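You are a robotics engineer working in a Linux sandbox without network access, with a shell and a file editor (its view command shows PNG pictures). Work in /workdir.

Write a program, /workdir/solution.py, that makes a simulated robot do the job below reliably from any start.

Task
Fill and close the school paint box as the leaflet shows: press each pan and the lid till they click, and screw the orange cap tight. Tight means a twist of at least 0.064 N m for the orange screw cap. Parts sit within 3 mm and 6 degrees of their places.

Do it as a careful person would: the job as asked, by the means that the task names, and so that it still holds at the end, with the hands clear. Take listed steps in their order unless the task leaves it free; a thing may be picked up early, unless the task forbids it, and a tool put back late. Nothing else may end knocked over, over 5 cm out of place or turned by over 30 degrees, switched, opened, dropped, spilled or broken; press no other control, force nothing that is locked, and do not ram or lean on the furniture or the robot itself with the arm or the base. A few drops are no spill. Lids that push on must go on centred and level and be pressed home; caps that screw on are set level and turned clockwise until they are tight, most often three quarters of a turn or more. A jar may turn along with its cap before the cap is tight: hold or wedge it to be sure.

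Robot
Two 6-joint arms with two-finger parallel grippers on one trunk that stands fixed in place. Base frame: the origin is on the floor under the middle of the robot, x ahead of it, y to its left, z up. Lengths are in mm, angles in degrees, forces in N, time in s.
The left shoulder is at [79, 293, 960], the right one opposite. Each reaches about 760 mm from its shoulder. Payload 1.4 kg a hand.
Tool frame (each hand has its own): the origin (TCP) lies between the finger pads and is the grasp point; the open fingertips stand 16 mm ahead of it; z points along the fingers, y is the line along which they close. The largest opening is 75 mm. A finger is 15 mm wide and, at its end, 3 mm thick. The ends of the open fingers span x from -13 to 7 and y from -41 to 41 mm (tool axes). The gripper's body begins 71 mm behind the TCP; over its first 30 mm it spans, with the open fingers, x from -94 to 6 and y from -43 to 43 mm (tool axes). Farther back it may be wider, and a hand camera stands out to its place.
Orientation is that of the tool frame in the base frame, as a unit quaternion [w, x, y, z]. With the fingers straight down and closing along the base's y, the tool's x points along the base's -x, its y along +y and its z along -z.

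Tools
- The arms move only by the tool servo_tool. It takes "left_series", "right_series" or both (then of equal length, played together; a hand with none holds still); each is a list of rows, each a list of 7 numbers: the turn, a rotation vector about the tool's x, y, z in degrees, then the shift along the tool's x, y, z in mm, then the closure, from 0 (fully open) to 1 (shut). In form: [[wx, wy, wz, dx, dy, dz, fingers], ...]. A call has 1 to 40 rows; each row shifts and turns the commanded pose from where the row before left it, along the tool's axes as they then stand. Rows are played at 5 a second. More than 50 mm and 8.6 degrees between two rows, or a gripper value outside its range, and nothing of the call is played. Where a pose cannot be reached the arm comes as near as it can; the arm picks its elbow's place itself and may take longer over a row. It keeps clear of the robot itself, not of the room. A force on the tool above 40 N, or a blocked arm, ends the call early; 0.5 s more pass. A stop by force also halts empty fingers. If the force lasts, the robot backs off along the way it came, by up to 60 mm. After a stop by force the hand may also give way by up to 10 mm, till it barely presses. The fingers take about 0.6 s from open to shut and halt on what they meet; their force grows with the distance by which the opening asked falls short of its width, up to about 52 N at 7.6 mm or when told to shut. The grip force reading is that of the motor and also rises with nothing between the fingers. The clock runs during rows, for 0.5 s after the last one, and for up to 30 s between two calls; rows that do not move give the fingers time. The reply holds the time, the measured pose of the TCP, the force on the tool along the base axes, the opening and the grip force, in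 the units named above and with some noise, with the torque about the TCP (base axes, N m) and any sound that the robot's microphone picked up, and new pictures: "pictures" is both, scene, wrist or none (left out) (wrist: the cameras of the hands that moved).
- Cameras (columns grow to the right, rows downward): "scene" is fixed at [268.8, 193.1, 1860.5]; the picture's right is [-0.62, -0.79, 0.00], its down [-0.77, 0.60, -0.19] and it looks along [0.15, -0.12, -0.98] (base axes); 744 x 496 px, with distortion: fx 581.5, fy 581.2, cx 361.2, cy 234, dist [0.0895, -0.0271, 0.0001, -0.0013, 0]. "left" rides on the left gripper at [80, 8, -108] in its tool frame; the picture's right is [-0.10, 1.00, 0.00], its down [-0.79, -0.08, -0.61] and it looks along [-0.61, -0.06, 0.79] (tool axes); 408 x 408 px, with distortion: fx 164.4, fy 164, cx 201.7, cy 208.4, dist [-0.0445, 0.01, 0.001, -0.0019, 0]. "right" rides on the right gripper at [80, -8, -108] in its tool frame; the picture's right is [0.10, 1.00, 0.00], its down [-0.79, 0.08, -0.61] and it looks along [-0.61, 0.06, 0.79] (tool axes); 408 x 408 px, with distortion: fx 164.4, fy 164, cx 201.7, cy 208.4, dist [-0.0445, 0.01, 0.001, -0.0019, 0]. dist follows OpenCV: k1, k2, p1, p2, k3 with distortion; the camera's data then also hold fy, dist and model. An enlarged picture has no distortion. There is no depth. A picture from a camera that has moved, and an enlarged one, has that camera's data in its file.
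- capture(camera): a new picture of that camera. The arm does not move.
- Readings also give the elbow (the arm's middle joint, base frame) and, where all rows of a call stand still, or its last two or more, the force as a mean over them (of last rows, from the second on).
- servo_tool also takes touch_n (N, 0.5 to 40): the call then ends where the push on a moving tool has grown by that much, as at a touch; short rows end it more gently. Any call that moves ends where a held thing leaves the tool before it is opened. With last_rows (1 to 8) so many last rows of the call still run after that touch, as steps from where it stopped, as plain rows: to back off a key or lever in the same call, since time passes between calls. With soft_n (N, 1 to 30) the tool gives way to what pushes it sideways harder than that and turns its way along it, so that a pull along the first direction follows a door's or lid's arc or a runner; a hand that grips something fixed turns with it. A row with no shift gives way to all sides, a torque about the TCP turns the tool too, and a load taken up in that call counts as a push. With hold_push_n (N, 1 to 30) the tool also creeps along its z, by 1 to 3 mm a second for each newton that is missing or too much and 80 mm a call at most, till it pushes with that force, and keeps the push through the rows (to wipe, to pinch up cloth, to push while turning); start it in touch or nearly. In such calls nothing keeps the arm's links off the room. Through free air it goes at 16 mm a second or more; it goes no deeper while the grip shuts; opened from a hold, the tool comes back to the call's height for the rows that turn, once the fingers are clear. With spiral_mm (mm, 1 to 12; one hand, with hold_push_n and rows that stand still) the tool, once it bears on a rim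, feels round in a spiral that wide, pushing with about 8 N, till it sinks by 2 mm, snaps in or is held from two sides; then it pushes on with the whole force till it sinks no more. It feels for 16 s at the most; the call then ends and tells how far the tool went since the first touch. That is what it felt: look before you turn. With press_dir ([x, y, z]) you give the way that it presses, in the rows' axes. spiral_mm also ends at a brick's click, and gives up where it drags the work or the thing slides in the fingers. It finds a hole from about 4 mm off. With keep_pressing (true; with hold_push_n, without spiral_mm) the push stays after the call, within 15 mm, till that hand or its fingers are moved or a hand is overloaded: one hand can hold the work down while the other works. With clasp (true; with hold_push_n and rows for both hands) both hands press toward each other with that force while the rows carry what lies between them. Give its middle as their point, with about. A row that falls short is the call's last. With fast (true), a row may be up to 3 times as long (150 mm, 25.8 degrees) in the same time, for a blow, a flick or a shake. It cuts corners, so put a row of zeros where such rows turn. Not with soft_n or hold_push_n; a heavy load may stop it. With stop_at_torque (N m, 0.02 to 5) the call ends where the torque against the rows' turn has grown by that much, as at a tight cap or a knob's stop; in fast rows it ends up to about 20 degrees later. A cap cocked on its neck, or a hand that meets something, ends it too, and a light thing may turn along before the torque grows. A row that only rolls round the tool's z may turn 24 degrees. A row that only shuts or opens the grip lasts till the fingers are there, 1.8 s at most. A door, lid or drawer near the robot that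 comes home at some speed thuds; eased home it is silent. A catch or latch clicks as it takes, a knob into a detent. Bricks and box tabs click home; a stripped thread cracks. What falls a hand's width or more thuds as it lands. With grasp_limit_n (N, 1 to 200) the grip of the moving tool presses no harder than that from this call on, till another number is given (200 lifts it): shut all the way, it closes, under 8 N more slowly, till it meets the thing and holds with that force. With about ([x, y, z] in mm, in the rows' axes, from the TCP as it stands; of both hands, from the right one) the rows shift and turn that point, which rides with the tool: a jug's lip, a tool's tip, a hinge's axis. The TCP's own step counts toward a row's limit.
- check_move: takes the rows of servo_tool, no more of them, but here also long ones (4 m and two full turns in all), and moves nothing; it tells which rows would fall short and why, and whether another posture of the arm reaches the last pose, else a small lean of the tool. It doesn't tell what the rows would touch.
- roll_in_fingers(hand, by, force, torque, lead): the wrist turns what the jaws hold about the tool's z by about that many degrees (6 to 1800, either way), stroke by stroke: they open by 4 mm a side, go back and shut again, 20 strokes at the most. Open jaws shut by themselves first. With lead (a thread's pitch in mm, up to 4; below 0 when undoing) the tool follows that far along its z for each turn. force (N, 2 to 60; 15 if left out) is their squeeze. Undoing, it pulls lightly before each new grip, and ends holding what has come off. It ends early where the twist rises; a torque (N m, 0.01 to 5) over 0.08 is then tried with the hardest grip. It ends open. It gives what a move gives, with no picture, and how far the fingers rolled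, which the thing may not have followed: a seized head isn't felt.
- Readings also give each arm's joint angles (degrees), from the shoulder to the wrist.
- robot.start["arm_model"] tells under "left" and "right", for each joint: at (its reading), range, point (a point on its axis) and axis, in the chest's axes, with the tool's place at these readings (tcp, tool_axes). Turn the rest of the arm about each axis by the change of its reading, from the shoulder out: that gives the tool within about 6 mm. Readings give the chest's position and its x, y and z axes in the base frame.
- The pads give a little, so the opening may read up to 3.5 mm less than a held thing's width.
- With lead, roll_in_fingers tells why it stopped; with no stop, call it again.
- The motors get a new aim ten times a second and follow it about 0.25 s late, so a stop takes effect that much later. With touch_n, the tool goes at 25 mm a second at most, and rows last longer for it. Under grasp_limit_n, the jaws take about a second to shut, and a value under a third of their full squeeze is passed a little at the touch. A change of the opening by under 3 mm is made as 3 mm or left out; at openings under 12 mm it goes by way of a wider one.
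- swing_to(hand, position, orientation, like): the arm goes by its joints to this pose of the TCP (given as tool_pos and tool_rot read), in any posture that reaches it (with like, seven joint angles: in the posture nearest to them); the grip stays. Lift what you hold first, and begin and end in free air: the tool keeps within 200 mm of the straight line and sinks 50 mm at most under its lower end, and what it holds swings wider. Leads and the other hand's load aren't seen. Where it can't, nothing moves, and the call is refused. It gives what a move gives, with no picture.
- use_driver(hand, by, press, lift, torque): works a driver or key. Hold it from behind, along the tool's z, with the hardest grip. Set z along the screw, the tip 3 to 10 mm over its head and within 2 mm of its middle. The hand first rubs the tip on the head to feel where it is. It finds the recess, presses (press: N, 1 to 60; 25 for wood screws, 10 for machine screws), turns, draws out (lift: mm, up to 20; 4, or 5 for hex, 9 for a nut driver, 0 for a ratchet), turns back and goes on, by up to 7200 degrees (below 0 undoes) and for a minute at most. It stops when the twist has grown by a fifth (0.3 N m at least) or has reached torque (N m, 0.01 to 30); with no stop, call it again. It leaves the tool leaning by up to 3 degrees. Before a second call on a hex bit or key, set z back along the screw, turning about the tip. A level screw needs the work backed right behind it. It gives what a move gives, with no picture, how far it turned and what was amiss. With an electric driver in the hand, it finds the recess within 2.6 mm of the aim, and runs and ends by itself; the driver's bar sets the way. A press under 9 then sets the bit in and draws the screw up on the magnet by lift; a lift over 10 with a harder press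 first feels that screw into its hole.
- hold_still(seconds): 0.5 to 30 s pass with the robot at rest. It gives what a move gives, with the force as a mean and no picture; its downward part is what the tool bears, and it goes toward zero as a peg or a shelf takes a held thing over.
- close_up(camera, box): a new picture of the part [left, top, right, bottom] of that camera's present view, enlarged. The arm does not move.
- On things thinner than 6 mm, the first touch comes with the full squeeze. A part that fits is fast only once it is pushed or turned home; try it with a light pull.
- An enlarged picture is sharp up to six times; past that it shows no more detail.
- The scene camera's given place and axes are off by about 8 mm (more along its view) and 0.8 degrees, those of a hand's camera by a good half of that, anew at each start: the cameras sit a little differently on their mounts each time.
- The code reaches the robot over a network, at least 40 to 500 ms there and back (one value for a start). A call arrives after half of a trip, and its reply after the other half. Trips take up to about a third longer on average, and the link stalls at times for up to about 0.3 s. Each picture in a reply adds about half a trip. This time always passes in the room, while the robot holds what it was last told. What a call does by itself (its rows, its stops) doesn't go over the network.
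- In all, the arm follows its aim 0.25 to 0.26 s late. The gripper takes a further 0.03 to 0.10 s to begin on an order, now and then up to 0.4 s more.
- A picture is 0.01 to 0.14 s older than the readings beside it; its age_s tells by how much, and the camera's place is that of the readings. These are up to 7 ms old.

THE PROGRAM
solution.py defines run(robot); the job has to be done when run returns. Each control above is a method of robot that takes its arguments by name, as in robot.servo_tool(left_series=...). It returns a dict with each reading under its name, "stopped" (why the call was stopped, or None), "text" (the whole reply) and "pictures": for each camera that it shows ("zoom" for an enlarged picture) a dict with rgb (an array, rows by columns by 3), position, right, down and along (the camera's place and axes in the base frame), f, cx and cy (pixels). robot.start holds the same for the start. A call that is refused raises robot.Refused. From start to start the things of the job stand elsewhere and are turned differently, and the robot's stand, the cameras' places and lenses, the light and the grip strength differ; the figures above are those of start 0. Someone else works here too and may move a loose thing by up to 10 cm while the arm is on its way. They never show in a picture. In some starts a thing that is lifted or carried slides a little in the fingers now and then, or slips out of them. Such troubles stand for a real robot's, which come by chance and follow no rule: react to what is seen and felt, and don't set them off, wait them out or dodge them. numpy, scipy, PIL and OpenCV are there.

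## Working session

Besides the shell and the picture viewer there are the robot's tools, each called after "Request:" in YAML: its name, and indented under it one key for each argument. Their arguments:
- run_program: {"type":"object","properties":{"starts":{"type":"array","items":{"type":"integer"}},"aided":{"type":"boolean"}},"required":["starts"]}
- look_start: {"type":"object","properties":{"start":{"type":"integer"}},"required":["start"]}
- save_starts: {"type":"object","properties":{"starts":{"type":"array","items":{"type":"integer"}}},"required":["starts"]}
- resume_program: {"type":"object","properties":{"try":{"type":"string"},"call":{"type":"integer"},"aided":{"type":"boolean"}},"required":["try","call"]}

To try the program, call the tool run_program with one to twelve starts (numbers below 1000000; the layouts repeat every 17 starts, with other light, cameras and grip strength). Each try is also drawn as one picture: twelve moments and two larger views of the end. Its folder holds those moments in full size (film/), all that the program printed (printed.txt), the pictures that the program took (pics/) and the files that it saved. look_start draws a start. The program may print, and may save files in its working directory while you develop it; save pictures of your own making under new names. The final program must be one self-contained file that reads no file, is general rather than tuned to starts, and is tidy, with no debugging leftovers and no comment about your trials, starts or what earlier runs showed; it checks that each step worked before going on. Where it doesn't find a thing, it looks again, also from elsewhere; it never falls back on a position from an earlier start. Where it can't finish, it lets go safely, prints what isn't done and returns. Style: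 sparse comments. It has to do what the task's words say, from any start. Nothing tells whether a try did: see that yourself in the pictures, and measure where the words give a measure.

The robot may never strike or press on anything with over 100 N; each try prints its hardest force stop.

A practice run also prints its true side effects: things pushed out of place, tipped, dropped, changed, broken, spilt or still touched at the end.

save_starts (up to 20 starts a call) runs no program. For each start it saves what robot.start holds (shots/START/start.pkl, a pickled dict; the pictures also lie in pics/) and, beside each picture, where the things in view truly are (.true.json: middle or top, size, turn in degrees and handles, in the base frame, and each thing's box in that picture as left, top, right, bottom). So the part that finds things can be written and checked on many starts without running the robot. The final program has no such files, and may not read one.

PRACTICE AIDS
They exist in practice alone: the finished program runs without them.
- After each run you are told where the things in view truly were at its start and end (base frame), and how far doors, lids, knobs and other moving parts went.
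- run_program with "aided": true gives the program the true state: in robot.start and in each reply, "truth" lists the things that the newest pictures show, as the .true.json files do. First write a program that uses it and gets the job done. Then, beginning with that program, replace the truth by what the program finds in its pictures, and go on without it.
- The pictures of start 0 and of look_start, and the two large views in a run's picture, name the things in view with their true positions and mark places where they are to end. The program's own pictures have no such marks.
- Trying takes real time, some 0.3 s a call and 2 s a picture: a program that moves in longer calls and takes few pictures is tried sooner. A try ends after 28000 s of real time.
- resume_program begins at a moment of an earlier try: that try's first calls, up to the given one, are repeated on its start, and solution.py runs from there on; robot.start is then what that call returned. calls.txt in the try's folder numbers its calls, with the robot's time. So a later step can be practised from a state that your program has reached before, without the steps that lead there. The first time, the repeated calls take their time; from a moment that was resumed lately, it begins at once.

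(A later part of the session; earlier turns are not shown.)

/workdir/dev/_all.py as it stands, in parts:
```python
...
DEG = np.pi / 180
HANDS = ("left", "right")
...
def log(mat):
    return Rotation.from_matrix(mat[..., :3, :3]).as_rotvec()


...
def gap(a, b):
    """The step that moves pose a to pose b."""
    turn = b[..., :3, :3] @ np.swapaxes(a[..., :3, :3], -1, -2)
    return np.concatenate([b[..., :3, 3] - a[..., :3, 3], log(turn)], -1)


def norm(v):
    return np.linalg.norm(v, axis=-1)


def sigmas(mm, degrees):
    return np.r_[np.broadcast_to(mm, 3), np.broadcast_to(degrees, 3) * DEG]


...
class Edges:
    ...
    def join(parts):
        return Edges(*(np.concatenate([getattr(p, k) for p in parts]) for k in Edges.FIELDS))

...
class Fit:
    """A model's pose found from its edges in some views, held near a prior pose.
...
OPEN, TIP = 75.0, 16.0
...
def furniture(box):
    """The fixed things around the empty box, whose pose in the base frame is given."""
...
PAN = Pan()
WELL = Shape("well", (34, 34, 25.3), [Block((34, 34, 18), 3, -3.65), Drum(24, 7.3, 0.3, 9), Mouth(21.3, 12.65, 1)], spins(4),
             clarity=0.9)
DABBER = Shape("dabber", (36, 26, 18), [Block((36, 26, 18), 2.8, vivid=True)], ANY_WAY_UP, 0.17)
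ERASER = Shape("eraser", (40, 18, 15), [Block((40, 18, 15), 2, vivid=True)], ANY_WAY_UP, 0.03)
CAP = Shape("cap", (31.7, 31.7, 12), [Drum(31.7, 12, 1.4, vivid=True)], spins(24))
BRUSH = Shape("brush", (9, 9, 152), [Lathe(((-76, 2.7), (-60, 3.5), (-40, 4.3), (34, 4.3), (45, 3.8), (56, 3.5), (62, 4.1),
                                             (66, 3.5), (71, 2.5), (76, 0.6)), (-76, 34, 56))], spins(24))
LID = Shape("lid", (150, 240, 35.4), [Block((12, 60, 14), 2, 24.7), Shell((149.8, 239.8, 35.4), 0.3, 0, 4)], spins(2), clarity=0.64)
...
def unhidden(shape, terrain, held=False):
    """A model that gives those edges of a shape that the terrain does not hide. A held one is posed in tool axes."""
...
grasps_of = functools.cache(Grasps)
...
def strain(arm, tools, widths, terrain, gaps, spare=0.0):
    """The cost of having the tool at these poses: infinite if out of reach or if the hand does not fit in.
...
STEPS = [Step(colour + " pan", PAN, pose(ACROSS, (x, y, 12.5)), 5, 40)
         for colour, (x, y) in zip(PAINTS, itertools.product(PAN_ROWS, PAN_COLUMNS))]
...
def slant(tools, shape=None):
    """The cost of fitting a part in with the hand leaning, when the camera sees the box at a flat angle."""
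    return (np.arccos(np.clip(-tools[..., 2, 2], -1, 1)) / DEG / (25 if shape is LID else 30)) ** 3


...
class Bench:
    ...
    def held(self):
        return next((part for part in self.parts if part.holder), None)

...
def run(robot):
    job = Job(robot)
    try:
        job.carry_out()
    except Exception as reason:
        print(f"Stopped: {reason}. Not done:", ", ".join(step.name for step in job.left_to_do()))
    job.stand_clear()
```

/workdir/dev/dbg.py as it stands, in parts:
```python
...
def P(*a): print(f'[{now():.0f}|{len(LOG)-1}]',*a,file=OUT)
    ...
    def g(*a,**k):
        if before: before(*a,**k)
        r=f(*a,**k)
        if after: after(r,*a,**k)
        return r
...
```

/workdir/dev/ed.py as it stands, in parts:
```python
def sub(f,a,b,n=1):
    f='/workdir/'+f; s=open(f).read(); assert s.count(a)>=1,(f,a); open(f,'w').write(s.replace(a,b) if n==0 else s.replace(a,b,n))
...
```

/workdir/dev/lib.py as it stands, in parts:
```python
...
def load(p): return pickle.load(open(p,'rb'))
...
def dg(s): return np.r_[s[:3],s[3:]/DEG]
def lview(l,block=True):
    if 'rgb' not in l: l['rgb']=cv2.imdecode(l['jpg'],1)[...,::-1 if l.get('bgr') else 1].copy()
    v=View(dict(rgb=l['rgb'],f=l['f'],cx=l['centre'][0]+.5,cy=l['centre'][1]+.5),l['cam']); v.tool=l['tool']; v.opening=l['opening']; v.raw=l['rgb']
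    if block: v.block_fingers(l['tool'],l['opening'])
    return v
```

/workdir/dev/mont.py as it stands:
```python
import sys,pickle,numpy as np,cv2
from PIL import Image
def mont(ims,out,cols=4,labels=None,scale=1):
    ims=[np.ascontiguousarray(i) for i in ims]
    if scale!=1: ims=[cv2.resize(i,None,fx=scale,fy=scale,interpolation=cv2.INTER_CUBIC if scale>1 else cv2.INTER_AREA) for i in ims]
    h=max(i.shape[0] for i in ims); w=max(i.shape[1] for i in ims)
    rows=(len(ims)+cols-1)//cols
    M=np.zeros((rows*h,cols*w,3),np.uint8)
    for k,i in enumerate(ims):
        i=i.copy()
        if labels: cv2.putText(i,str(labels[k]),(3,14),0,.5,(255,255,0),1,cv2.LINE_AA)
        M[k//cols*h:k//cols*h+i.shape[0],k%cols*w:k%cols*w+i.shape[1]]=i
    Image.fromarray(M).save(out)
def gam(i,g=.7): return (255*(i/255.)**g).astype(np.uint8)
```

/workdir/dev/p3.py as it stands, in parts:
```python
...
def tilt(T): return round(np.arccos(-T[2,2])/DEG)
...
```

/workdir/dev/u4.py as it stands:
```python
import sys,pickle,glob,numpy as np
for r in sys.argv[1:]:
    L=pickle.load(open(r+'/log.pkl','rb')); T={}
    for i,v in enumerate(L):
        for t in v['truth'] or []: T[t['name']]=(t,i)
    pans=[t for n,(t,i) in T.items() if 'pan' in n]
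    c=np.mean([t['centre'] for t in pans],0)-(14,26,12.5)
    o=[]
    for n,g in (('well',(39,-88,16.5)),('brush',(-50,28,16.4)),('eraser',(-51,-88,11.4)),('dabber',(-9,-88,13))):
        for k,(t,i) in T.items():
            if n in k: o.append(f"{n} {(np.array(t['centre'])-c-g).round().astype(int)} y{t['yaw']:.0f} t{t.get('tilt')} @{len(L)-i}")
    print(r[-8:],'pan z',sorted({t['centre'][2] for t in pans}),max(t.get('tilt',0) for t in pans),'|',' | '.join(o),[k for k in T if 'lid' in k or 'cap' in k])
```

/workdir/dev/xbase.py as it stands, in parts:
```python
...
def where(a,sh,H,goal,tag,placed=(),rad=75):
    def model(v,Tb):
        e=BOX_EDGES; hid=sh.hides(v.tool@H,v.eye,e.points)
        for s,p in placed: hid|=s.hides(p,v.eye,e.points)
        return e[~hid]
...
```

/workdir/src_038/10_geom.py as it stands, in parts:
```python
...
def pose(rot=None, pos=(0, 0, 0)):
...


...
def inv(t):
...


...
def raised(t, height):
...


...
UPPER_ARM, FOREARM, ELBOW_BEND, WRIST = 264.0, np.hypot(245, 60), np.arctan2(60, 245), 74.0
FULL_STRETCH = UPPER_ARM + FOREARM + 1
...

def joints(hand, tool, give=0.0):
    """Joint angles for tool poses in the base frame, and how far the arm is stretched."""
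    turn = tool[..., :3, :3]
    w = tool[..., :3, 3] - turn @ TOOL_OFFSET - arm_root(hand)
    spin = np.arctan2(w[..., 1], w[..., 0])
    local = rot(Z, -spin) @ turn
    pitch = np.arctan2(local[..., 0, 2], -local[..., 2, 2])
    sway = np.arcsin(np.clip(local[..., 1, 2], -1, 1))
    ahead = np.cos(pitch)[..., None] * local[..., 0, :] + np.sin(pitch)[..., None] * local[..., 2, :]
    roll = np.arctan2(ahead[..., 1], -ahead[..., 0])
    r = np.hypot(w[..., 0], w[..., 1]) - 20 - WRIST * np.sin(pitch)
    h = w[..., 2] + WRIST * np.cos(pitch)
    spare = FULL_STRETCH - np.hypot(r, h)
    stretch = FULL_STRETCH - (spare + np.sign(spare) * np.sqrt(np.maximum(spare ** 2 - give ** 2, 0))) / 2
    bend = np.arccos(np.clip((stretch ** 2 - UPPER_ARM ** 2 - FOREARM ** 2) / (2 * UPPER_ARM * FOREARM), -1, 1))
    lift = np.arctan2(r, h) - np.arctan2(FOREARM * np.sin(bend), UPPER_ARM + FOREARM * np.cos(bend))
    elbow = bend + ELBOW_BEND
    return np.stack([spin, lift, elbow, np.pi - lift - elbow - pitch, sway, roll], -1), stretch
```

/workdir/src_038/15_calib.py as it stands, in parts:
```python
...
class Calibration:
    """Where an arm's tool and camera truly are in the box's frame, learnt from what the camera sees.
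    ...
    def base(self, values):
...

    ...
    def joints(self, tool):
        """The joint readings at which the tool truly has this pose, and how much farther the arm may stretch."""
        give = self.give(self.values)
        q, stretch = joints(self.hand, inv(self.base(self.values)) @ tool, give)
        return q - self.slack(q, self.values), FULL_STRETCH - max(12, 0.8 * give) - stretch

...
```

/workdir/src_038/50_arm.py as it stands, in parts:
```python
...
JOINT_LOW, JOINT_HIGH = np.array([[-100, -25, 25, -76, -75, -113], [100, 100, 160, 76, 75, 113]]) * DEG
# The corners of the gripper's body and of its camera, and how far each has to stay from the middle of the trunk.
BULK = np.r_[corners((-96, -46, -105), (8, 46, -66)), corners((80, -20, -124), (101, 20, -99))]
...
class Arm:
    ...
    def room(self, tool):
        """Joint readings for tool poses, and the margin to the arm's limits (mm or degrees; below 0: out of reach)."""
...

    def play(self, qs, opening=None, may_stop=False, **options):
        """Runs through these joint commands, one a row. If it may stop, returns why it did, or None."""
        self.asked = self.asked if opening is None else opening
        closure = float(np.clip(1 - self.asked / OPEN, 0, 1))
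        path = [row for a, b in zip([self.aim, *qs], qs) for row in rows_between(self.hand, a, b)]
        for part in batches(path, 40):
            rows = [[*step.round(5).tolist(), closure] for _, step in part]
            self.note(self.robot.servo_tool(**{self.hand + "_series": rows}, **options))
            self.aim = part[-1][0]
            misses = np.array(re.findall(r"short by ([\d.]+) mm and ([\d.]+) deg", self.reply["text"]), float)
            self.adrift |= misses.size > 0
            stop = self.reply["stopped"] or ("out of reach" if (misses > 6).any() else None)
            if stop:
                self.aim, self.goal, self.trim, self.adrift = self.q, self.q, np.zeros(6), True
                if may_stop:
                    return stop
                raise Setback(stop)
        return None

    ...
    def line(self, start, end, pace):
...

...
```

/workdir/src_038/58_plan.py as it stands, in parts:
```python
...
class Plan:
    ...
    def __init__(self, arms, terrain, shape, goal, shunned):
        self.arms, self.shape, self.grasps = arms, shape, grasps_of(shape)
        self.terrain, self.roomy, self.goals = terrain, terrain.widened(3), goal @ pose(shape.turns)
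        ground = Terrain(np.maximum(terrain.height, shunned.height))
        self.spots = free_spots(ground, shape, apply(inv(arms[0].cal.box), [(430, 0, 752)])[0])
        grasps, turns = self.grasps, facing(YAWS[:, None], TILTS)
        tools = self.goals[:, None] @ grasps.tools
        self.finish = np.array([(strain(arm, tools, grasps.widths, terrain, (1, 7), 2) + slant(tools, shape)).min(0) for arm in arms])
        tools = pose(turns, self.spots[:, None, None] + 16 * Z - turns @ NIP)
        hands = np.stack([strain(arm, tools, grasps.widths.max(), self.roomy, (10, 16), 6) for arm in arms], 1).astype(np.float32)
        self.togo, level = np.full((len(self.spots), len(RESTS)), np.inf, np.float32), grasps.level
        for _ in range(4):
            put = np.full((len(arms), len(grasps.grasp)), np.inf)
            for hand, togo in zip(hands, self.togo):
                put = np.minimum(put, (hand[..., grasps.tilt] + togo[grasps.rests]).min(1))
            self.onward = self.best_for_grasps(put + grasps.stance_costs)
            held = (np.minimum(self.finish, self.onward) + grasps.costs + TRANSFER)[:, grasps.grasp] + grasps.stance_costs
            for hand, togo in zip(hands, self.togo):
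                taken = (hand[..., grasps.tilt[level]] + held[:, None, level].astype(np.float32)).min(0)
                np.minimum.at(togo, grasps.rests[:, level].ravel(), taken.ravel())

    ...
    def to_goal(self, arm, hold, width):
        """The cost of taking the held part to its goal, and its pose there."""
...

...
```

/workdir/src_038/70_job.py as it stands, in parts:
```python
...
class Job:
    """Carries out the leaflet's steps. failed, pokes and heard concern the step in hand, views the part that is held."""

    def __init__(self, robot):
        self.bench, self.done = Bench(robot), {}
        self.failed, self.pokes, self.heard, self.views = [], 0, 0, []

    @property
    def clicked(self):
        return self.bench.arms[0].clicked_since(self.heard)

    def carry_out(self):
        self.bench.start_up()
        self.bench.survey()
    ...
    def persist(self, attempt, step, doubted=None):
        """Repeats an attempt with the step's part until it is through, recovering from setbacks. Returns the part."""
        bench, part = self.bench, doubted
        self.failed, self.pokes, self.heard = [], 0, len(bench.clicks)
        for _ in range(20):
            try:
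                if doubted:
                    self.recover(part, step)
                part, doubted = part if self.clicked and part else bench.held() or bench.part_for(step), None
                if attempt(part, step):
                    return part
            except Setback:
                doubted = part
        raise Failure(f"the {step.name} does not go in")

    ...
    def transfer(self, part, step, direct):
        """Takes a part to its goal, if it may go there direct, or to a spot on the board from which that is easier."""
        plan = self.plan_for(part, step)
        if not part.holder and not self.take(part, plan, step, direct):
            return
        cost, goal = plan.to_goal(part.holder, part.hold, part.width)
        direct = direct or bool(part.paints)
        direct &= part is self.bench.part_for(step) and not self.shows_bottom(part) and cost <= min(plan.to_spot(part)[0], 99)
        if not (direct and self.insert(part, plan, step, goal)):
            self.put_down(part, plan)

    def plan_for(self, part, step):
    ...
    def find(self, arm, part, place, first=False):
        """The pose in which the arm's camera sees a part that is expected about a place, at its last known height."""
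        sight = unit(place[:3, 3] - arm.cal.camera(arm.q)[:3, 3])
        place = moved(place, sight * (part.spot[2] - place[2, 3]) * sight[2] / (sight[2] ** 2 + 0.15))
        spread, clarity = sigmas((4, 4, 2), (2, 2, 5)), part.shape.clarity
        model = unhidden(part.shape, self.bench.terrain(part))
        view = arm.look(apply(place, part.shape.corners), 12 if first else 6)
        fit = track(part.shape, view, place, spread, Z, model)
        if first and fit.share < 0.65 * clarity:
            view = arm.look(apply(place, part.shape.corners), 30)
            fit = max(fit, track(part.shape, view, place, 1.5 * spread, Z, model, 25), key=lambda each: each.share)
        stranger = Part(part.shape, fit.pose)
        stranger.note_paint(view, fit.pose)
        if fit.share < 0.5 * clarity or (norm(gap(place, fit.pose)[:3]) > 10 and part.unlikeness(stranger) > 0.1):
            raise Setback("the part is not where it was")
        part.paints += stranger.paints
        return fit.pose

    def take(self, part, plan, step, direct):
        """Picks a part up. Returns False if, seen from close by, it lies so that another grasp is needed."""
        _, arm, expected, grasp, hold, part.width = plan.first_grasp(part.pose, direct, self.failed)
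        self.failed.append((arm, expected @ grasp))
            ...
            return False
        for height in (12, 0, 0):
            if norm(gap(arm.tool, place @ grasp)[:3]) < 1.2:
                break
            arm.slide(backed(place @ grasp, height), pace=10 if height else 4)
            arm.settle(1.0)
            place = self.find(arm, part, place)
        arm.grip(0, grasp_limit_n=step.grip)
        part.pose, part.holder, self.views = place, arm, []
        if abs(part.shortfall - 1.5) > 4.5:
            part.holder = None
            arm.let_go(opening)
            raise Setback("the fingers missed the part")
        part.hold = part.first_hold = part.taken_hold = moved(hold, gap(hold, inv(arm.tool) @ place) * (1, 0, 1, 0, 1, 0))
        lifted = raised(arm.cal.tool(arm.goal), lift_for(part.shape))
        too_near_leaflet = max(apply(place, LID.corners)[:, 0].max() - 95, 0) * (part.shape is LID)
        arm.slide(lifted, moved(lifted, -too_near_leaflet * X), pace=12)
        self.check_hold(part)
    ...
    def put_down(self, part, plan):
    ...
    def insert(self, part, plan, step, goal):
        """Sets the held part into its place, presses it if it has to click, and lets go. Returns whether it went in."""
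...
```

```bash
cd /workdir && cat > dev/e5.py <<'E'
from lib import *
from multiprocessing import Pool
cv2.setNumThreads(1)
np.set_printoptions(precision=1,suppress=True,linewidth=220)
SH={s.name:s for s in (PAN,WELL,DABBER,ERASER,CAP,BRUSH,LID)}
def work(run):
    L=load(run+'/log.pkl'); P=load(run+'/parts.pkl'); out=[]; st=[]
    terrain=furniture(P['cal'][0][0])
    for i,l in enumerate(L):
        if l['tag']=='find<take' and 'pose' in l and L[i-1]['tag']=='find<take' and l['time']-L[i-1]['time']<9 and norm(l['tool'][:3,3]-L[i-1]['tool'][:3,3])>0.5:
            shape=SH[l['shape']]; v=lview(l); model=unhidden(shape,terrain); place=l['start']
            loose=Fit(model,[v],l['pose'],sigmas(.01,.01),(.7,))
            steady=Fit(model,[v],place,sigmas(1.5,1.2),(3,2,1,0.7))
            d,e=dg(gap(place,l['pose'])),dg(gap(place,steady.pose))
            gain=(loose.merit-steady.merit)/max(steady.count,1)
            st.append((loose.share,steady.share,gain,norm(d[:3]),norm(d[3:]),norm(e[:3]),norm(e[3:]),norm(gap(steady.pose,l['pose'])[:3])))
            if norm(d[:3])>4.5 or norm(d[3:])>5 or gain>.15:
                out.append(f"{run[5:]} {i} {shape.name} before {L[i-1]['share']:.2f} loose {loose.share:.2f}/{loose.count} {d} steady {steady.share:.2f}/{steady.count} {e} gain {gain:.2f}")
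            del l['rgb']
    return '\n'.join(out),st
if __name__=='__main__':
    S=[]
    with Pool(2) as pool:
        for o,st in pool.imap(work,[r for r in sorted(sys.argv[1:]) if os.path.exists(r+'/parts.pkl')]):
            if o: print(o)
            S+=st
    np.set_printoptions(precision=2); print(len(S)); print(np.quantile(S,[.01,.1,.5,.9,.99],axis=0))
E
timeout 570 python dev/e5.py runs/039* runs/038* runs/036*
```

```text
036_start170 231 pan before 0.64 loose 0.72/65 [ 3.3 -3.4 -0.8 -0.4 -0.4 -0.2] steady 0.64/72 [-0.2 -2.   0.4 -0.1  0.1 -0.1] gain 0.04
036_start170 293 pan before 0.81 loose 0.61/84 [-1.4  1.   1.3  1.5  5.6  0.4] steady 0.66/84 [-0.6  0.7  0.6 -0.2 -0.2 -0.2] gain -0.05
036_start170 294 pan before 0.61 loose 0.53/84 [-5.9  1.4  1.6  0.4  1.   2.8] steady 0.50/84 [-1.8  0.2  0.6  0.1  0.2 -0.2] gain 0.03
036_start170 295 pan before 0.54 loose 0.58/84 [-6.3 -0.2  1.5  0.1 -0.1 -2.2] steady 0.44/84 [-3.  -0.7  0.6 -0.4 -0.3 -0. ] gain 0.14
036_start170 490 lid before 0.34 loose 0.52/264 [11.3  6.3  0.4 -2.4  1.1  1.1] steady 0.26/240 [0.  0.3 0.2 0.2 0.6 0.5] gain 0.27
036_start171 235 pan before 0.84 loose 0.70/84 [-5.8  3.1  2.4  3.5  4.8  3.5] steady 0.69/84 [-0.9  0.2  0.6 -0.1 -0.  -0. ] gain 0.01
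036_start172 129 pan before 0.64 loose 0.89/51 [-11.   -0.6  -8.5  -0.5   1.    0.2] steady 0.12/76 [ 0.1  0.5  0.9 -0.2  0.1 -0.1] gain 0.61
036_start172 130 pan before 0.89 loose 0.51/61 [ 10.5  11.5   7.3  -0.5  -2.2 -10.9] steady 0.25/55 [ 0.7 -0.1  2.4  0.2 -0.2 -0.7] gain 0.27
036_start172 131 pan before 0.51 loose 0.83/67 [ 0.4  3.1 -0.3  1.   0.8  7.4] steady 0.27/76 [-0.6  0.8  0.1 -0.1 -0.3  1.4] gain 0.51
036_start172 140 pan before 0.65 loose 0.80/67 [-1.9  0.7 -0.5  0.2  5.   1. ] steady 0.66/68 [-0.4  0.5  0.4 -0.4  0.3 -0. ] gain 0.13
036_start172 156 pan before 0.76 loose 0.67/69 [ 4.2  3.  -0.8  2.4 -1.3  1.5] steady 0.48/68 [ 0.4  0.2 -0.4  0.6 -1.1  1. ] gain 0.19
036_start172 360 pan before 0.86 loose 0.79/68 [ 0.3  0.5  0.1 -0.9  0.6 -0.2] steady 0.70/57 [ 0.4  0.4  0.1 -0.  -0.1 -0. ] gain 0.16
036_start172 424 well before 0.64 loose 0.70/91 [-2.2 -5.7  1.6 -1.6 -1.  -2.3] steady 0.61/105 [ 0.2 -0.1 -0.2  0.1 -0.1 -0. ] gain 0.04
036_start176 257 pan before 0.89 loose 0.75/84 [ 3.   2.3 -1.7 -7.5  3.4 -3.3] steady 0.77/68 [ 0.4 -0.3  0.5  0.4 -0.   0.2] gain 0.07
036_start176 258 pan before 0.75 loose 0.77/84 [-1.6 -0.3  2.6 -4.3 -0.1 -7.7] steady 0.41/64 [-1.3  1.2  0.2 -1.3  0.1 -0.1] gain 0.47
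036_start176 259 pan before 0.77 loose 0.60/70 [-10.7 -10.1  -1.   -5.8   4.7   5.1] steady 0.38/64 [-0.7 -0.2  0.1 -0.9  0.4  0.2] gain 0.24
036_start182 72 pan before 0.71 loose 0.55/76 [-6.   0.6  2.3  1.   2.4  0.7] steady 0.50/65 [-0.4  1.   0.1  0.3  0.   0.2] gain 0.08
036_start182 317 well before 0.53 loose 0.65/72 [ -2.2   1.2   0.6  -0.7   5.2 -13.2] steady 0.50/90 [ 0.2  0.   0.2 -0.8  0.3 -0.6] gain 0.09
036_start182 328 well before 0.80 loose 0.75/79 [-0.8  0.   1.  -3.   3.7  0.5] steady 0.59/80 [-0.6 -0.3  0.2 -1.   1.3  0.9] gain 0.16
036_start182 330 well before 0.64 loose 0.76/74 [ 1.1  0.2  0.9  2.7 -5.6 -1.1] steady 0.63/88 [ 0.1  0.3  0.3  1.2 -0.7 -1.8] gain 0.08
036_start183 151 pan before 0.77 loose 0.66/76 [ 0.5  0.3 -0.6  0.1  0.5 -0.1] steady 0.54/65 [ 0.4  0.2 -0.5 -0.1  0.4 -0.3] gain 0.17
036_start183 205 pan before 0.85 loose 0.43/49 [ 3.  -2.8 -0.9  1.4 -0.1  4.9] steady 0.41/49 [ 1.  -0.1 -0.2  0.1 -0.   0.5] gain 0.02
038_start187 72 pan before 0.64 loose 0.64/76 [-4.4 -0.9  2.  -0.1  0.4 -0.1] steady 0.57/76 [-1.6 -1.1  0.2 -0.1 -0.4 -0.1] gain 0.07
038_start187 272 pan before 0.57 loose 0.58/84 [-5.4  2.   1.5  1.5  4.1  1.8] steady 0.54/84 [ 0.3  0.4 -0.2  0.2  0.2 -0.1] gain 0.04
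038_start188 219 pan before 0.80 loose 0.62/84 [-3.9  3.7  2.1  2.5  3.8  2. ] steady 0.60/84 [ 1.4  0.9  0.3  0.2  0.2 -0. ] gain 0.02
038_start191 277 well before 0.61 loose 0.61/111 [ 1.6 -0.9 -0.1 -0.3 -0.5 -5.6] steady 0.63/111 [ 1.5 -0.8 -0.1  0.1 -0.4 -0.3] gain -0.02
038_start191 278 well before 0.61 loose 0.69/101 [-0.7  2.  -0.3 -3.6  2.7  3.4] steady 0.64/101 [-0.7  1.9 -0.2 -1.5  1.1  0.7] gain 0.05
038_start194 78 pan before 0.84 loose 0.87/58 [ 0.4  0.4 -6.8  0.5  0.5  0. ] steady 0.56/69 [-0.1  0.5 -2.   0.3 -0.1  0.1] gain 0.23
038_start197 149 pan before 0.88 loose 0.80/66 [-4.3 -0.9  2.7 -0.3  0.7 -0.2] steady 0.82/68 [-1.3 -0.7  0.8 -0.1 -0.3 -0.1] gain -0.03
038_start200 110 pan before 0.98 loose 0.89/62 [ 8.8 -3.3  2.5  0.  -0.8  0.1] steady 0.09/76 [ 0.1  0.1 -0.2 -0.   0.1  0. ] gain 0.71
038_start200 285 well before 0.83 loose 0.78/129 [-1.9 -2.9 -0.4 -0.1 -0.  -0.2] steady 0.54/129 [-1.8 -1.9 -1.2 -0.7  0.2 -0.8] gain 0.25
039_start204 296 pan before 0.85 loose 0.66/84 [-4.9  0.2  1.4  1.5  5.2  2.7] steady 0.70/84 [-1.1 -1.   0.  -0.1 -0.1  0. ] gain -0.04
039_start204 337 well before 0.76 loose 0.62/80 [-1.4  0.4  0.3 -1.2  2.   5.2] steady 0.55/80 [ 0.1  1.2 -0.  -1.4  0.4  0.2] gain 0.07
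039_start204 338 well before 0.63 loose 0.71/80 [ 1.3  2.5 -0.4 -0.2 -3.4 -4.8] steady 0.53/80 [ 0.3  0.3  0.2 -0.1 -0.5 -1.5] gain 0.18
039_start204 452 dabber before 0.94 loose 0.27/55 [-13.7   3.8  -0.2   1.1  -2.9  25.3] steady 0.06/62 [-0.1 -0.2 -0.3  0.  -0.   0. ] gain 0.22
039_start206 234 pan before 0.97 loose 0.80/76 [ 5.9  6.   2.9 -0.1 -1.  -1.4] steady 0.38/76 [ 0.9 -1.1  2.2  0.4  0.3 -0.4] gain 0.42
039_start206 256 pan before 0.84 loose 0.55/76 [ 2.3  4.  -0.7  1.   0.6  0.6] steady 0.69/68 [-0.8  1.  -0.1  0.6  0.2 -0.1] gain -0.12
039_start206 376 pan before 0.94 loose 0.84/76 [-5.7  1.3  1.5  0.  -0.1  0.2] steady 0.28/76 [-0.1  0.7 -0.1 -0.4 -0.4 -0. ] gain 0.56
039_start206 574 lid before 0.63 loose 0.62/210 [-4.5  3.9 -0.2  0.8  2.1 -0.3] steady 0.49/186 [-0.3  1.5  0.3 -0.9 -0.5 -0.4] gain 0.15
039_start206 579 lid before 0.80 loose 0.76/241 [ 3.5  1.  -2.8 -0.   0.1 -0. ] steady 0.50/236 [ 0.   1.  -0.9 -0.1  0.7  0.2] gain 0.27
039_start206 580 lid before 0.80 loose 0.72/234 [ 3.7  1.7 -2.9 -0.  -0.   0. ] steady 0.49/228 [ 1.3 -0.4 -1.2 -0.6  0.5 -0.9] gain 0.24
039_start207 72 well before 0.79 loose 0.85/63 [-9.6  8.2 -0.2  2.   1.1 10.4] steady 0.77/72 [-0.7 -0.2 -0.3  1.6  1.   0.2] gain 0.02
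039_start208 274 well before 0.67 loose 0.74/99 [ 1.5  0.4 -0.2 -4.5  2.8  2.2] steady 0.60/100 [ 1.2 -0.  -0.1 -0.5  0.4 -1.8] gain 0.14
039_start208 275 well before 0.75 loose 0.72/111 [ 0.1 -0.1 -0.   4.2 -2.4 -1.5] steady 0.69/111 [-0.1 -0.5  0.2  0.1  0.2 -0.8] gain 0.03
039_start211 79 pan before 0.81 loose 0.82/71 [ 0.1  0.7 -4.7  1.  -0.7  0. ] steady 0.67/66 [-0.3  0.2 -2.3 -1.3  0.4 -0. ] gain 0.18
039_start211 80 pan before 0.82 loose 0.77/70 [ 0.6  0.9 -0.3  5.1  3.7  1. ] steady 0.52/84 [ 1.2  0.4 -0.6  1.6 -0.4  0.3] gain 0.19
039_start211 81 pan before 0.70 loose 0.70/52 [ 0.6  2.5 -8.9 -0.8 -0.6 -1. ] steady 0.58/70 [ 0.5  1.7 -1.   1.  -0.1 -0.3] gain 0.04
039_start215 100 pan before 0.66 loose 0.55/76 [-1.6 -0.7  2.1  0.7 -6.5  1.4] steady 0.41/76 [-0.1 -1.1 -0.   0.1 -0.2  0.1] gain 0.14
039_start215 106 pan before 0.65 loose 0.50/76 [ 0.3  0.3  1.4  1.1 -5.5  1.9] steady 0.37/76 [ 0.  -0.2  0.8  0.3 -0.2 -0.4] gain 0.13
039_start215 107 pan before 0.50 loose 0.43/76 [-0.1 -0.2 -1.3 -0.5  5.4 -1.8] steady 0.40/76 [-0.6  0.2  0.  -0.  -0.2 -0.4] gain 0.03
039_start215 205 pan before 0.66 loose 0.88/76 [-0.9 -1.7  0.5 -0.6  0.2 -0.4] steady 0.75/65 [-0.6 -1.6  0.4 -0.1 -0.  -0.1] gain 0.21
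039_start216 325 well before 0.63 loose 0.65/80 [-1.9 -4.  -1.1 -0.5  1.4  3.1] steady 0.56/80 [-1.6 -2.8 -0.6 -0.7  1.6  1.8] gain 0.09
2146
[[ 0.52  0.48 -0.07  0.17  0.03  0.15  0.03  0.01]
 [ 0.65  0.64 -0.    0.39  0.09  0.34  0.07  0.02]
 [ 0.84  0.83  0.    1.03  0.25  0.85  0.17  0.14]
 [ 0.95  0.95  0.02  2.1   0.98  1.68  0.51  0.78]
 [ 0.98  0.98  0.16  5.06  5.12  2.56  1.59  4.21]]
```

```bash
cd /workdir && python - <<'E'
import sys; sys.path.insert(0,'dev')
from ed import sub
sub('src/70_job.py','''        part.paints += stranger.paints
        return fit.pose
''','''        part.paints += stranger.paints
        if first or norm(gap(place, fit.pose) / sigmas(4, 4)) < 1:
            return fit.pose
        steady = Fit(model, [view], place, sigmas(1.5, 1.2), (3, 2, 1, 0.7))
        return fit.pose if fit.merit > steady.merit + 0.15 * steady.count else steady.pose
''')
sub('src/70_job.py','''        """The pose in which the arm's camera sees a part that is expected about a place, at its last known height."""
''','''        """The pose in which the arm's camera sees a part that is expected about a place, at its last known height.

        After the first look, it is taken to have stayed there unless the picture clearly shows otherwise.
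        """
''')
sub('src/10_geom.py','''def joints(hand, tool, give=0.0):
    """Joint angles for tool poses in the base frame, and how far the arm is stretched."""''',
'''def joints(hand, tool, give=0.0, most=FULL_STRETCH):
    """Joint angles for tool poses in the base frame, up to a most stretch, and the stretch that the poses need."""''')
sub('src/10_geom.py','''    bend = np.arccos(np.clip((stretch ** 2 - UPPER_ARM ** 2 - FOREARM ** 2) / (2 * UPPER_ARM * FOREARM), -1, 1))
''','''    span = np.minimum(stretch, most)
    bend = np.arccos(np.clip((span ** 2 - UPPER_ARM ** 2 - FOREARM ** 2) / (2 * UPPER_ARM * FOREARM), -1, 1))
''')
sub('src/15_calib.py','''inv(self.base(self.values)) @ tool, give)''','''inv(self.base(self.values)) @ tool, give, FULL_STRETCH - max(5, give / 2))''')
sub('src/50_arm.py','''        closure = float(np.clip(1 - self.asked / OPEN, 0, 1))
''','''        closure = float(np.clip(1 - self.asked / OPEN, 0, 1))
        qs = [q + max(STRAIGHTEST - q[2], 0) * DRAW_IN for q in qs]
''')
sub('src/50_arm.py','''# The corners of the gripper's body''','''# An elbow command past straight would draw the hand back. DRAW_IN bends it with the wrist kept on its line.
STRAIGHTEST, DRAW_IN = 19 * DEG, np.array([0, -0.5, 1, -0.5, 0, 0])
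# The corners of the gripper's body''')
E
cat > dev/e6.py <<'E'
from lib import *
np.set_printoptions(precision=1,suppress=True,linewidth=200)
class A(Arm):
    def __init__(s,hand,c): s.hand=hand; s.cal=Calibration(hand,c[0],c[1]); s.cal.values=c[2]
for run in sys.argv[1:]:
    P=load(run+'/parts.pkl'); arms=[A(h,c) for h,c in zip(HANDS,P['cal'])]
    terrain=furniture(P['cal'][0][0]); g=grasps_of(LID); goal=STEPS[-1].goal
    tools=(goal@pose(LID.turns))[:,None]@g.tools; tools=tools.reshape(-1,4,4); w=np.tile(g.widths,2); gc=np.tile(g.costs,2)
    print(run,P['cal'][0][0][:2,3])
    for arm in arms[:1]:
        c=strain(arm,tools,w,terrain,(1,7),2)+slant(tools,LID)+gc; tilt=(np.arccos(-tools[:,2,2].clip(-1,1))/DEG).round(1)
        for t in np.unique(tilt[np.isfinite(c)]):
            k=np.where(tilt==t,c,np.inf).argmin(); print('  ',arm.hand,t,w[k],c[k].round(2),[arm.room(raised(tools[k],h))[1].round(1) for h in (0,16,64)])
E
python dev/e6.py runs/039_start217 runs/038_start200 runs/038_start196 runs/039_start208 runs/039_start206
```

```text
runs/039_start217 [536.1 -63.9]
   left 30.0 60.0 3.47 [np.float64(3.5), np.float64(0.1), np.float64(-11.6)]
   left 37.5 60.0 3.85 [np.float64(28.9), np.float64(25.8), np.float64(13.5)]
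   left 45.0 60.0 6.46 [np.float64(43.3), np.float64(43.3), np.float64(39.2)]
   left 52.5 60.0 10.09 [np.float64(38.0), np.float64(38.1), np.float64(38.1)]
   left 60.0 12.0 15.54 [np.float64(25.8), np.float64(25.8), np.float64(25.7)]
runs/038_start200 [540.  -62.1]
   left 30.0 60.0 3.65 [np.float64(3.0), np.float64(-0.5), np.float64(-11.8)]
   left 37.5 60.0 3.85 [np.float64(28.3), np.float64(25.2), np.float64(13.0)]
   left 45.0 60.0 6.46 [np.float64(43.2), np.float64(43.2), np.float64(38.6)]
   left 52.5 60.0 10.09 [np.float64(37.9), np.float64(38.0), np.float64(38.0)]
   left 60.0 12.0 15.54 [np.float64(25.9), np.float64(25.9), np.float64(25.8)]
runs/038_start196 [530.2 -11.5]
   left 22.5 60.0 1.83 [np.float64(5.8), np.float64(2.4), np.float64(-11.1)]
   left 30.0 60.0 2.01 [np.float64(33.0), np.float64(29.8), np.float64(17.0)]
   left 37.5 60.0 3.84 [np.float64(48.7), np.float64(47.3), np.float64(41.2)]
   left 45.0 60.0 6.46 [np.float64(47.2), np.float64(47.2), np.float64(47.3)]
   left 52.5 60.0 10.09 [np.float64(42.4), np.float64(42.4), np.float64(42.4)]
   left 60.0 12.0 15.57 [np.float64(21.5), np.float64(21.5), np.float64(21.5)]
runs/039_start208 [481.7 -11.4]
   left 15.0 60.0 0.34 [np.float64(20.8), np.float64(17.1), np.float64(2.9)]
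   left 22.5 60.0 0.89 [np.float64(35.1), np.float64(32.3), np.float64(22.7)]
   left 30.0 60.0 2.0 [np.float64(47.1), np.float64(44.3), np.float64(35.1)]
   left 37.5 60.0 3.84 [np.float64(48.4), np.float64(48.4), np.float64(46.7)]
   left 45.0 60.0 6.46 [np.float64(43.0), np.float64(43.0), np.float64(43.0)]
   left 52.5 60.0 10.1 [np.float64(37.6), np.float64(37.6), np.float64(37.6)]
   left 60.0 12.0 15.55 [np.float64(24.3), np.float64(24.3), np.float64(24.3)]
runs/039_start206 [555.3  63.8]
   left 37.5 60.0 3.88 [np.float64(21.4), np.float64(18.5), np.float64(5.6)]
   left 45.0 60.0 6.46 [np.float64(45.4), np.float64(45.7), np.float64(37.5)]
   left 52.5 60.0 10.09 [np.float64(48.3), np.float64(50.1), np.float64(51.8)]
```

```bash
cd /workdir && python - <<'E'
import sys; sys.path.insert(0,'dev')
from ed import sub
sub('src/58_plan.py','''        tools = self.goals[:, None] @ grasps.tools
        self.finish = np.array([(strain(arm, tools, grasps.widths, terrain, (1, 7), 2) + slant(tools, shape)).min(0) for arm in arms])
''','''        tools, spare = self.goals[:, None] @ grasps.tools, 10 if shape is LID else 2
        self.finish = np.array([(strain(arm, tools, grasps.widths, terrain, (1, 7), spare) + slant(tools, shape)).min(0)
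                                for arm in arms])
''')
sub('src/70_job.py','''    """Carries out the leaflet's steps. failed, pokes and heard concern the step in hand, views the part that is held."""
''','''    """Carries out the leaflet's steps.

    failed (grasps), pokes and heard concern the step in hand; views and stumbles (setbacks) the part that is held.
    """
''')
sub('src/70_job.py','''        self.failed, self.pokes, self.heard, self.views = [], 0, 0, []
''','''        self.failed, self.pokes, self.heard, self.views, self.stumbles = [], 0, 0, [], 0
''')
sub('src/70_job.py','''            except Setback:
                doubted = part
''','''            except Setback:
                doubted, self.stumbles = part, self.stumbles + 1
''')
sub('src/70_job.py','''        part.pose, part.holder, self.views = place, arm, []
''','''        part.pose, part.holder, self.views, self.stumbles = place, arm, [], 0
''')
sub('src/70_job.py','''        cost, goal = plan.to_goal(part.holder, part.hold, part.width)
        direct = direct or bool(part.paints)
''','''        arm, direct = part.holder, direct or bool(part.paints)
        cost, goal = plan.to_goal(arm, part.hold, part.width)
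''')
sub('src/70_job.py','''        if not (direct and self.insert(part, plan, step, goal)):
            self.put_down(part, plan)
''','''        if not (direct and self.stumbles % 4 < 3 and self.insert(part, plan, step, goal)):
            self.put_down(part, plan)
            if direct:
                self.failed.append((arm, arm.tool))
''')
E
python dev/build.py dev/dbg.py && timeout 500 python dev/z9.py 2>&1 | tail -5; grep -n "self.failed" src/70_job.py; grep -v 'box [lr] \|hold \|slid' runs/039_start206/trace.txt | awk '/===== white/,/===== yellow/' | cut -c1-150 | head -120
```

```text
2451 lines
[-22.74  12.18  45.79]
[-22.8   12.21  34.79]
[-21.97  12.21  33.2 ] [-0.  0. -0.  0.  0.  0.]
[-22.14  12.31   3.17] None -0.6453186745683865
0.5722100734710693 5.243428984387085 False [np.True_, np.True_, np.True_, np.True_, np.True_, np.True_, np.True_]
46:        self.failed, self.pokes, self.heard, self.views, self.stumbles = [], 0, 0, [], 0
82:        self.failed, self.pokes, self.heard = [], 0, len(bench.clicks)
134:                self.failed.append((arm, arm.tool))
180:        _, arm, expected, grasp, hold, part.width = plan.first_grasp(part.pose, direct, self.failed)
181:        self.failed.append((arm, expected @ grasp))
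207:        self.failed.pop()
[266|69] ===== white pan cpu 20 [184, 171]
[266|69] plan right at [ -10.8 -412.3    8.1] w 22.0 tilt 23 cost 10.8 g [ 0.   4.4 12.5] askew 0 margin 31
[275|70]    track find<take 0.73 76 [ 0.2 -0.3 -0.2 -0.   0.5 -0.2] open 36.0
[281|71]    track find<take 0.57 76 [-0.1  0.9  0.5  0.5 -0.  -0.2] open 36.0
[286|72]    track find<take 0.51 76 [ 0.8 -3.2 -1.5 -1.9 -0.7 -0.2] open 36.0
[291|73]    track find<take 0.54 76 [-0.3  0.2  0.3  1.4  0.1 -1.6] open 36.0
[295|74]  taken 21.1 paint [85. 85. 83.]
[295|74]  bring put_down [-105.  -131.    33.5] tilt 16 up [0.  0.1 1. ]
[307|75]   let_go 38.0 [2.  1.3 2.6] [-4. -1. -5.] at [-104.8 -129.2   21.7] yaw -15 w 21.1
[313|75]  look_again pan [-103.1 -129.7    9.5]
[321|77]   identify [-103.1 -129.7    6. ] ('pan', 0.76, array([-104.3, -130.1,    8.7]), 0)
[321|77] plan left at [-104.3 -130.1    8.7] w 22.0 tilt 37 cost 6.1 g [ 0.   7.  15.5] askew 0 margin 39
[331|78]    track find<take 0.8 76 [-0.7  1.   1.5  0.5  0.6  0.2] open 36.0
[337|79]    track find<take 0.81 76 [-0.4  0.9  0.2  0.2 -0.3  0.2] open 36.0
[340|80]    track find<take 0.68 76 [0.6 0.3 0.1 0.2 0.8 0.1] open 36.0
[345|81]    track find<take 0.69 76 [-1.3  0.1  0.5  0.   1.  -0.2] open 36.0
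[349|82]  taken 20.8 paint [84. 84. 85.]
[349|82]  bring insert [42.  96.  41.5] tilt 37 up [0. 0. 1.]
[359|86]   offset line_up [ 1.3  1.  -2.   0.3  0.4  0.2] F [-1.6  1.1  0.8]
[363|88]   offset line_up [-0.2  1.2  0.8 -0.1  0.2 -0.3] F [-0.1  0.3 -0.2]
[367|90]   offset line_up [ 0.3  2.2 -1.4  0.   0.1  0.2] F [ 0.3  0.  -0.4]
[371|92]   offset line_up [ 0.3  1.6 -0.1  0.   0.1  0.3] F [-0.2 -0.2 -0.3]
[378|94]   offset feel_in [-0.3  0.1 -3.6 -0.2  0.7  0.1] F [-1.1  0.1  2.2]
[383|96]   offset feel_in [-0.3  0.1 -3.7 -0.2  0.8  0.1] F [-1.3 -0.2  2.6]
[388|98]   offset feel_in [-0.3  0.1 -3.7 -0.2  0.8  0.1] F [-1.7  0.2  2.9]
[392|100]   offset feel_in [-0.3  0.2 -3.6 -0.1  0.7 -0. ] F [-3.6  0.2  4.1]
[397|102]   offset feel_in [-0.3  0.2 -3.6  0.1  0.7 -0.3] F [ 0.1 -0.2  3. ]
[402|104]   offset feel_in [-0.4  0.1 -3.4 -0.   0.2 -0.1] F [-0.5  0.2  2.5]
[407|106]   offset feel_in [-0.4  0.1 -3.4  0.1  0.4 -0.2] F [-0.1 -0.1  2.3]
[416|109]   offset line_up [-2.2  0.5 -3.7  0.   0.   0.1] F [-1.2 -0.3 -0.6]
[420|111]   offset line_up [-1.9  0.4 -0.7 -0.  -0.   0.1] F [ 0.1 -0.5  0.2]
[424|113]   offset line_up [-0.1 -0.1  0.8  0.1 -0.1  0.1] F [-0.2  0.5  1. ]
[428|115]   offset feel_in [-0.5  0.1 -3.   0.2 -0.4  0.2] F [-1.   0.3  2.8]
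[432|117]   offset feel_in [-0.   0.1 -4.2  0.1 -0.8 -0.2] F [-1.7 -0.4  2.3]
[437|119]   offset feel_in [-0.   0.1 -3.1  0.  -0.7 -0.1] F [-1.6 -0.7  4. ]
[442|121]   offset feel_in [ 0.2  0.2 -3.3  0.  -0.4  0.3] F [-2.2 -0.3  3.9]
[447|123]   offset feel_in [-8.2  3.2 -7.4  0.7  1.1  0. ] F [-5.5  2.3  3.2]
[458|126]   offset line_up [-1.9  0.  -4.7  0.2  1.9 -0.4] F [-0.4 -0.1  0.9]
[462|128]   offset line_up [-0.9  0.3 -1.4 -0.1  1.  -0.2] F [-1.  -0.4  0.5]
[466|130]   offset line_up [-0.   1.1  0.5 -0.1  0.8  0.3] F [ 1.8 -0.4  0. ]
[470|132]   offset line_up [ 2.1  1.   0.8 -0.2  0.   0.4] F [-1.5 -0.5 -0.1]
[476|134]   offset feel_in [-0.5 -0.  -3.1  0.2 -0.4 -0.1] F [-1.1  0.9  1. ]
[481|136]   offset feel_in [-0.5 -0.1 -3.2  0.3 -0.4 -0.1] F [-1.6  0.3  1.2]
[486|138]   offset feel_in [-0.4  0.  -3.2  0.4 -0.3  0.1] F [-1.1 -0.4  0.4]
[491|140]   offset feel_in [-0.4  0.1 -3.3  0.3 -0.5 -0. ] F [-1.1  0.3  1.4]
[496|142]   offset feel_in [-0.4 -0.2 -3.3  0.4 -0.2 -0.1] F [-1.8  0.9  2.1]
[500|144]   offset feel_in [-1.1  0.2 -5.6  0.4 -0.1 -0. ] F [-0.9  0.3  1.3]
[505|146]   offset feel_in [-0.5 -0.  -3.2  0.4 -0.3 -0. ] F [-0.1  0.1  1.8]
[508|147] **  inserted white pan False [-144.9 -225.    -3.1    1.     2.1  -14.7]
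[508|147]  bring put_down [-111.    37.    33.5] tilt 29 up [0.  0.1 1. ]
[519|148]   let_go 38.0 [-2.8  1.8  4.2] [0. 0. 3.] at [-111.6   32.5   26.9] yaw 0 w 20.8
[526|148] plan left at [-107.9   32.3    9.5] w 22.0 tilt 31 cost 6.0 g [ 0.   7.  15.5] askew 0 margin 56
[528|149]    track find<take 0.87 76 [-3.3 -2.8 -0.8  0.6 -5.8  0.4] open 34.6
[534|150]    track find<take 0.77 76 [ 0.2  1.7  0.1  0.6 -0.2  0.4] open 34.6
[540|151]    track find<take 0.76 76 [ 0.6 -1.2 -0.1 -0.6  1.6 -0.5] open 34.6
[541|152]    track find<take 0.72 76 [ 1.   0.8 -0.2  0.  -0.1  0.2] open 34.6
[545|153]  taken 20.8 paint [85. 84. 84.]
[545|153]  bring insert [42.  96.  41.5] tilt 38 up [0. 0. 1.]
[556|157]   offset line_up [-1.8 -0.6  1.3  0.   1.4 -0.2] F [-0.2 -0.1  0.6]
[560|159]   offset line_up [-0.1 -0.   0.3  0.1  0.3 -0.1] F [-0.9 -0.2  0. ]
[564|161]   offset feel_in [-0.1  0.2 -3.6  0.1  0.7  0. ] F [-0.6  0.2  2.6]
[569|163]   offset feel_in [-0.2 -0.1 -3.5  0.2  0.7  0.1] F [-8.8  3.3  3. ]
[574|165]   offset feel_in [-0.3 -0.  -3.4  0.2  0.5  0. ] F [-0.6  0.6  1.9]
[578|167]   offset feel_in [-0.2  0.  -3.5  0.2  0.4  0.1] F [-1.7 -0.2  2. ]
[583|169]   offset feel_in [-0.2  0.1 -3.4  0.3  0.5 -0.2] F [ 0.  -0.5  2.4]
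[588|171]   offset feel_in [-0.2  0.  -3.5  0.3  0.4 -0.2] F [-2.2 -0.1  2. ]
[593|173]   offset feel_in [-0.1  0.1 -3.5  0.4  0.5 -0. ] F [-1.3  0.6  1.3]
[602|176]   offset line_up [-1.4  2.  -3.6  0.4  0.5 -0.2] F [-0.8  0.   0.8]
[606|178]   offset line_up [-0.5  1.4  1.4  0.1  0.4  0.1] F [-0.8 -0.3  1.3]
[610|180]   offset line_up [ 0.6  0.2  1.9 -0.1 -0.1  0.2] F [ 0.9 -0.3 -0.8]
[614|182]   offset feel_in [-1.4  0.2 -0.8 -0.1  0.2  0.2] F [-0.2 -0.2  2.1]
[618|182]   !! left ['follow', 'press', 'insert'] ['heard: snap']
[618|182]   pressed clicks 1 [-2.7  0.1 17.1] [ -3. -27.  -1.]
[618|182]   let_go 32.0 [-2.7  0.1 17.1] [ -3. -27.  -1.] at [31.5 97.  28.3] yaw -1 w 20.8
[625|182]  inserted white pan True [0. 0. 0. 0. 0. 0.]
[625|182] ===== yellow pan cpu 29 [184, 176]
```

```bash
cd /workdir && grep -B8 -A14 "pop" runs/039_start205/trace.txt | grep -v 'box [lr] \|hold \|slid' | cut -c1-170; echo; grep -B8 -A14 "pop" runs/039_start219/trace.txt | grep -v 'box [lr] \|hold \|slid' | cut -c1-170; python dev/u4.py runs/039*
```

```text
[1298|305]   offset line_up [ 0.7  0.2  0.  -0.1 -0.2  0.1] F [-0.1 -0.8  0.2]
[1304|307]   offset feel_in [-0.3  0.6 -0.2 -0.1 -0.   0.2] F [-1.6  0.7  1.4]
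[1309|307]   !! left ['follow', 'press', 'insert'] ['heard: snap']
[1309|307]   pressed clicks 11 [ 1.5 -1.9 19.8] [18. 36.  8.]
[1309|307]   let_go 42.0 [ 1.5 -1.9 19.8] [18. 36.  8.] at [-15.7 -14.7  23.7] yaw -90 w 31.0
[1310|307] **   !! left ['follow', 'let_go', 'release'] ['heard: pop']
[1312|307]   !! left ['grip', 'let_go', 'release'] ['heard: snap']
[1315|307]  inserted grey pan True [0. 0. 0. 0. 0. 0.]
[1315|307] ===== black pan cpu 49 [190, 186]
[1315|307] plan left at [-185.2 -220.3   -4.5] w 32.0 tilt 7 cost 2.7 g [-1.5 -0.  17.8] askew 0 margin 24
[1320|308]    track find<take 0.88 72 [-0.8 -1.9  1.9 -0.1  0.7 -0.4] open 46.2
[1325|309]    track find<take 0.85 72 [-0.2 -0.   2.1 -0.6  0.5 -0. ] open 46.2
[1331|310]    track find<take 0.81 72 [-1.2 -0.6  1.8  0.4 -0.3  0. ] open 46.2
[1335|311]    track find<take 0.83 72 [-1.9 -1.5  2.1 -0.2  0.2 -0.1] open 46.2
[1339|312]  taken 31.0 paint [17. 16. 17.]
[1339|312]  bring insert [-14.  -44.   41.5] tilt 7 up [0. 0. 1.]

[587|187]   offset line_up [-0.  -1.1 -0.5 -0.2  0.3 -0.1] F [0.5 0.2 1.2]
[593|189]   offset feel_in [-0.4 -0.2 -1.  -0.1 -0.1  0. ] F [-0.5  0.5  1.1]
[596|189]   !! right ['follow', 'press', 'insert'] ['heard: snap']
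[596|189]   pressed clicks 8 [ 0.9  0.8 20. ] [-20.  17.   0.]
[596|189]   let_go 42.0 [ 0.9  0.8 20. ] [-20.  17.   0.] at [-15.8  63.1  24.8] yaw 90 w 31.2
[598|189] **   !! right ['follow', 'let_go', 'release'] ['heard: pop']
[602|189]  inserted teal pan True [0. 0. 0. 0. 0. 0.]
[602|189] **  poke teal pan
[614|190]   !! right ['follow', 'press', 'poke'] ['heard: snap']
[614|190]   pressed clicks 8 [ 0.  -0.4 14. ] [ 2.  3. -2.]
[617|190] ===== green pan cpu 33 [184, 178]
[617|190] plan right at [-147.1 -265.1    8.3] w 32.0 tilt 7 cost 2.6 g [-1.5  0.  17.8] askew 0 margin 16
[620|191]    track find<take 0.92 72 [-1.1  0.8 -0.4 -0.3 -0.6 -0.1] open 46.0
[623|192]    track find<take 0.91 72 [ 0.5  0.5 -0.6 -0.2  0.1  0.2] open 46.0
[626|193]    track find<take 0.85 72 [-0.4  0.4 -0.8 -0.   0.4  0.2] open 46.0
[629|194]  taken 31.2 paint [26. 57. 29.]
[629|194]  bring insert [-14.   40.   41.5] tilt 8 up [0. 0. 1.]
start204 pan z [764.0] 0 | well [0 0 0] y-1 t0 @1 | brush [-4  2  0] y-90 t75 @1 | eraser [0 1 0] y90 t0 @1 | dabber [-1 -1  0] y90 t180 @1 []
start205 pan z [763.0, 764.0] 0 | well [0 0 0] y178 t0 @1 | brush [-2 -1  0] y-90 t15 @1 | eraser [1 0 0] y91 t0 @1 | dabber [1 1 1] y90 t0 @1 ['orange screw cap']
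start206 pan z [764.0] 0 | well [0 0 0] y-92 t0 @1 | brush [-3  0  0] y-90 t15 @1 | eraser [ 1 -1  0] y90 t0 @1 | dabber [-1  1  0] y90 t0 @1 []
start207 pan z [747.0, 759.0] 0 | well [161 423 -10] y-99 t0 @1 | brush [ 24 538   2] y-90 t10 @1 | eraser [  7 807  -3] y96 t19 @1 | dabber [-116  676   -4] y103 t29 @1 []
start208 pan z [764.0] 0 | well [0 0 0] y-2 t0 @1 | brush [-4  1  0] y-90 t15 @1 | eraser [0 1 0] y90 t0 @1 | dabber [0 1 0] y90 t0 @1 []
start209 pan z [764.0] 0 | well [0 0 0] y89 t0 @1 | brush [-4 -1  0] y-90 t15 @1 | eraser [0 0 0] y-90 t0 @1 | dabber [-1 -1  0] y-90 t0 @1 []
start210 pan z [764.0] 0 | well [1 0 0] y178 t0 @1 | brush [-3  0  0] y-90 t15 @1 | eraser [ 1 -1  0] y-90 t0 @1 | dabber [0 0 0] y-90 t0 @1 []
start211 pan z [764.0] 0 | well [0 0 0] y178 t0 @1 | brush [-3 -1  0] y-90 t15 @1 | eraser [ 1 -1  0] y-90 t0 @1 | dabber [1 0 0] y-89 t0 @1 []
start215 pan z [764.0] 0 | well [0 0 0] y-92 t0 @1 | brush [-3  1  0] y-90 t15 @1 | eraser [1 1 0] y-90 t0 @1 | dabber [-1  1  0] y-91 t0 @1 []
start216 pan z [764.0] 0 | well [0 0 0] y-92 t0 @1 | brush [-4  1  0] y-90 t15 @1 | eraser [ 1 -1  0] y90 t0 @1 | dabber [ 0 -1  0] y-90 t0 @1 []
start217 pan z [764.0] 0 | well [0 0 0] y178 t0 @1 | brush [-2  1  0] y-90 t15 @1 | eraser [-1 -1  0] y90 t0 @1 | dabber [-1 -1  0] y90 t0 @1 []
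start219 pan z [764.0] 0 | well [-1  0  0] y88 t0 @1 | brush [-2 -1  0] y-91 t15 @1 | eraser [-2  0  0] y-90 t0 @1 | dabber [-1  0  0] y89 t0 @1 []
```

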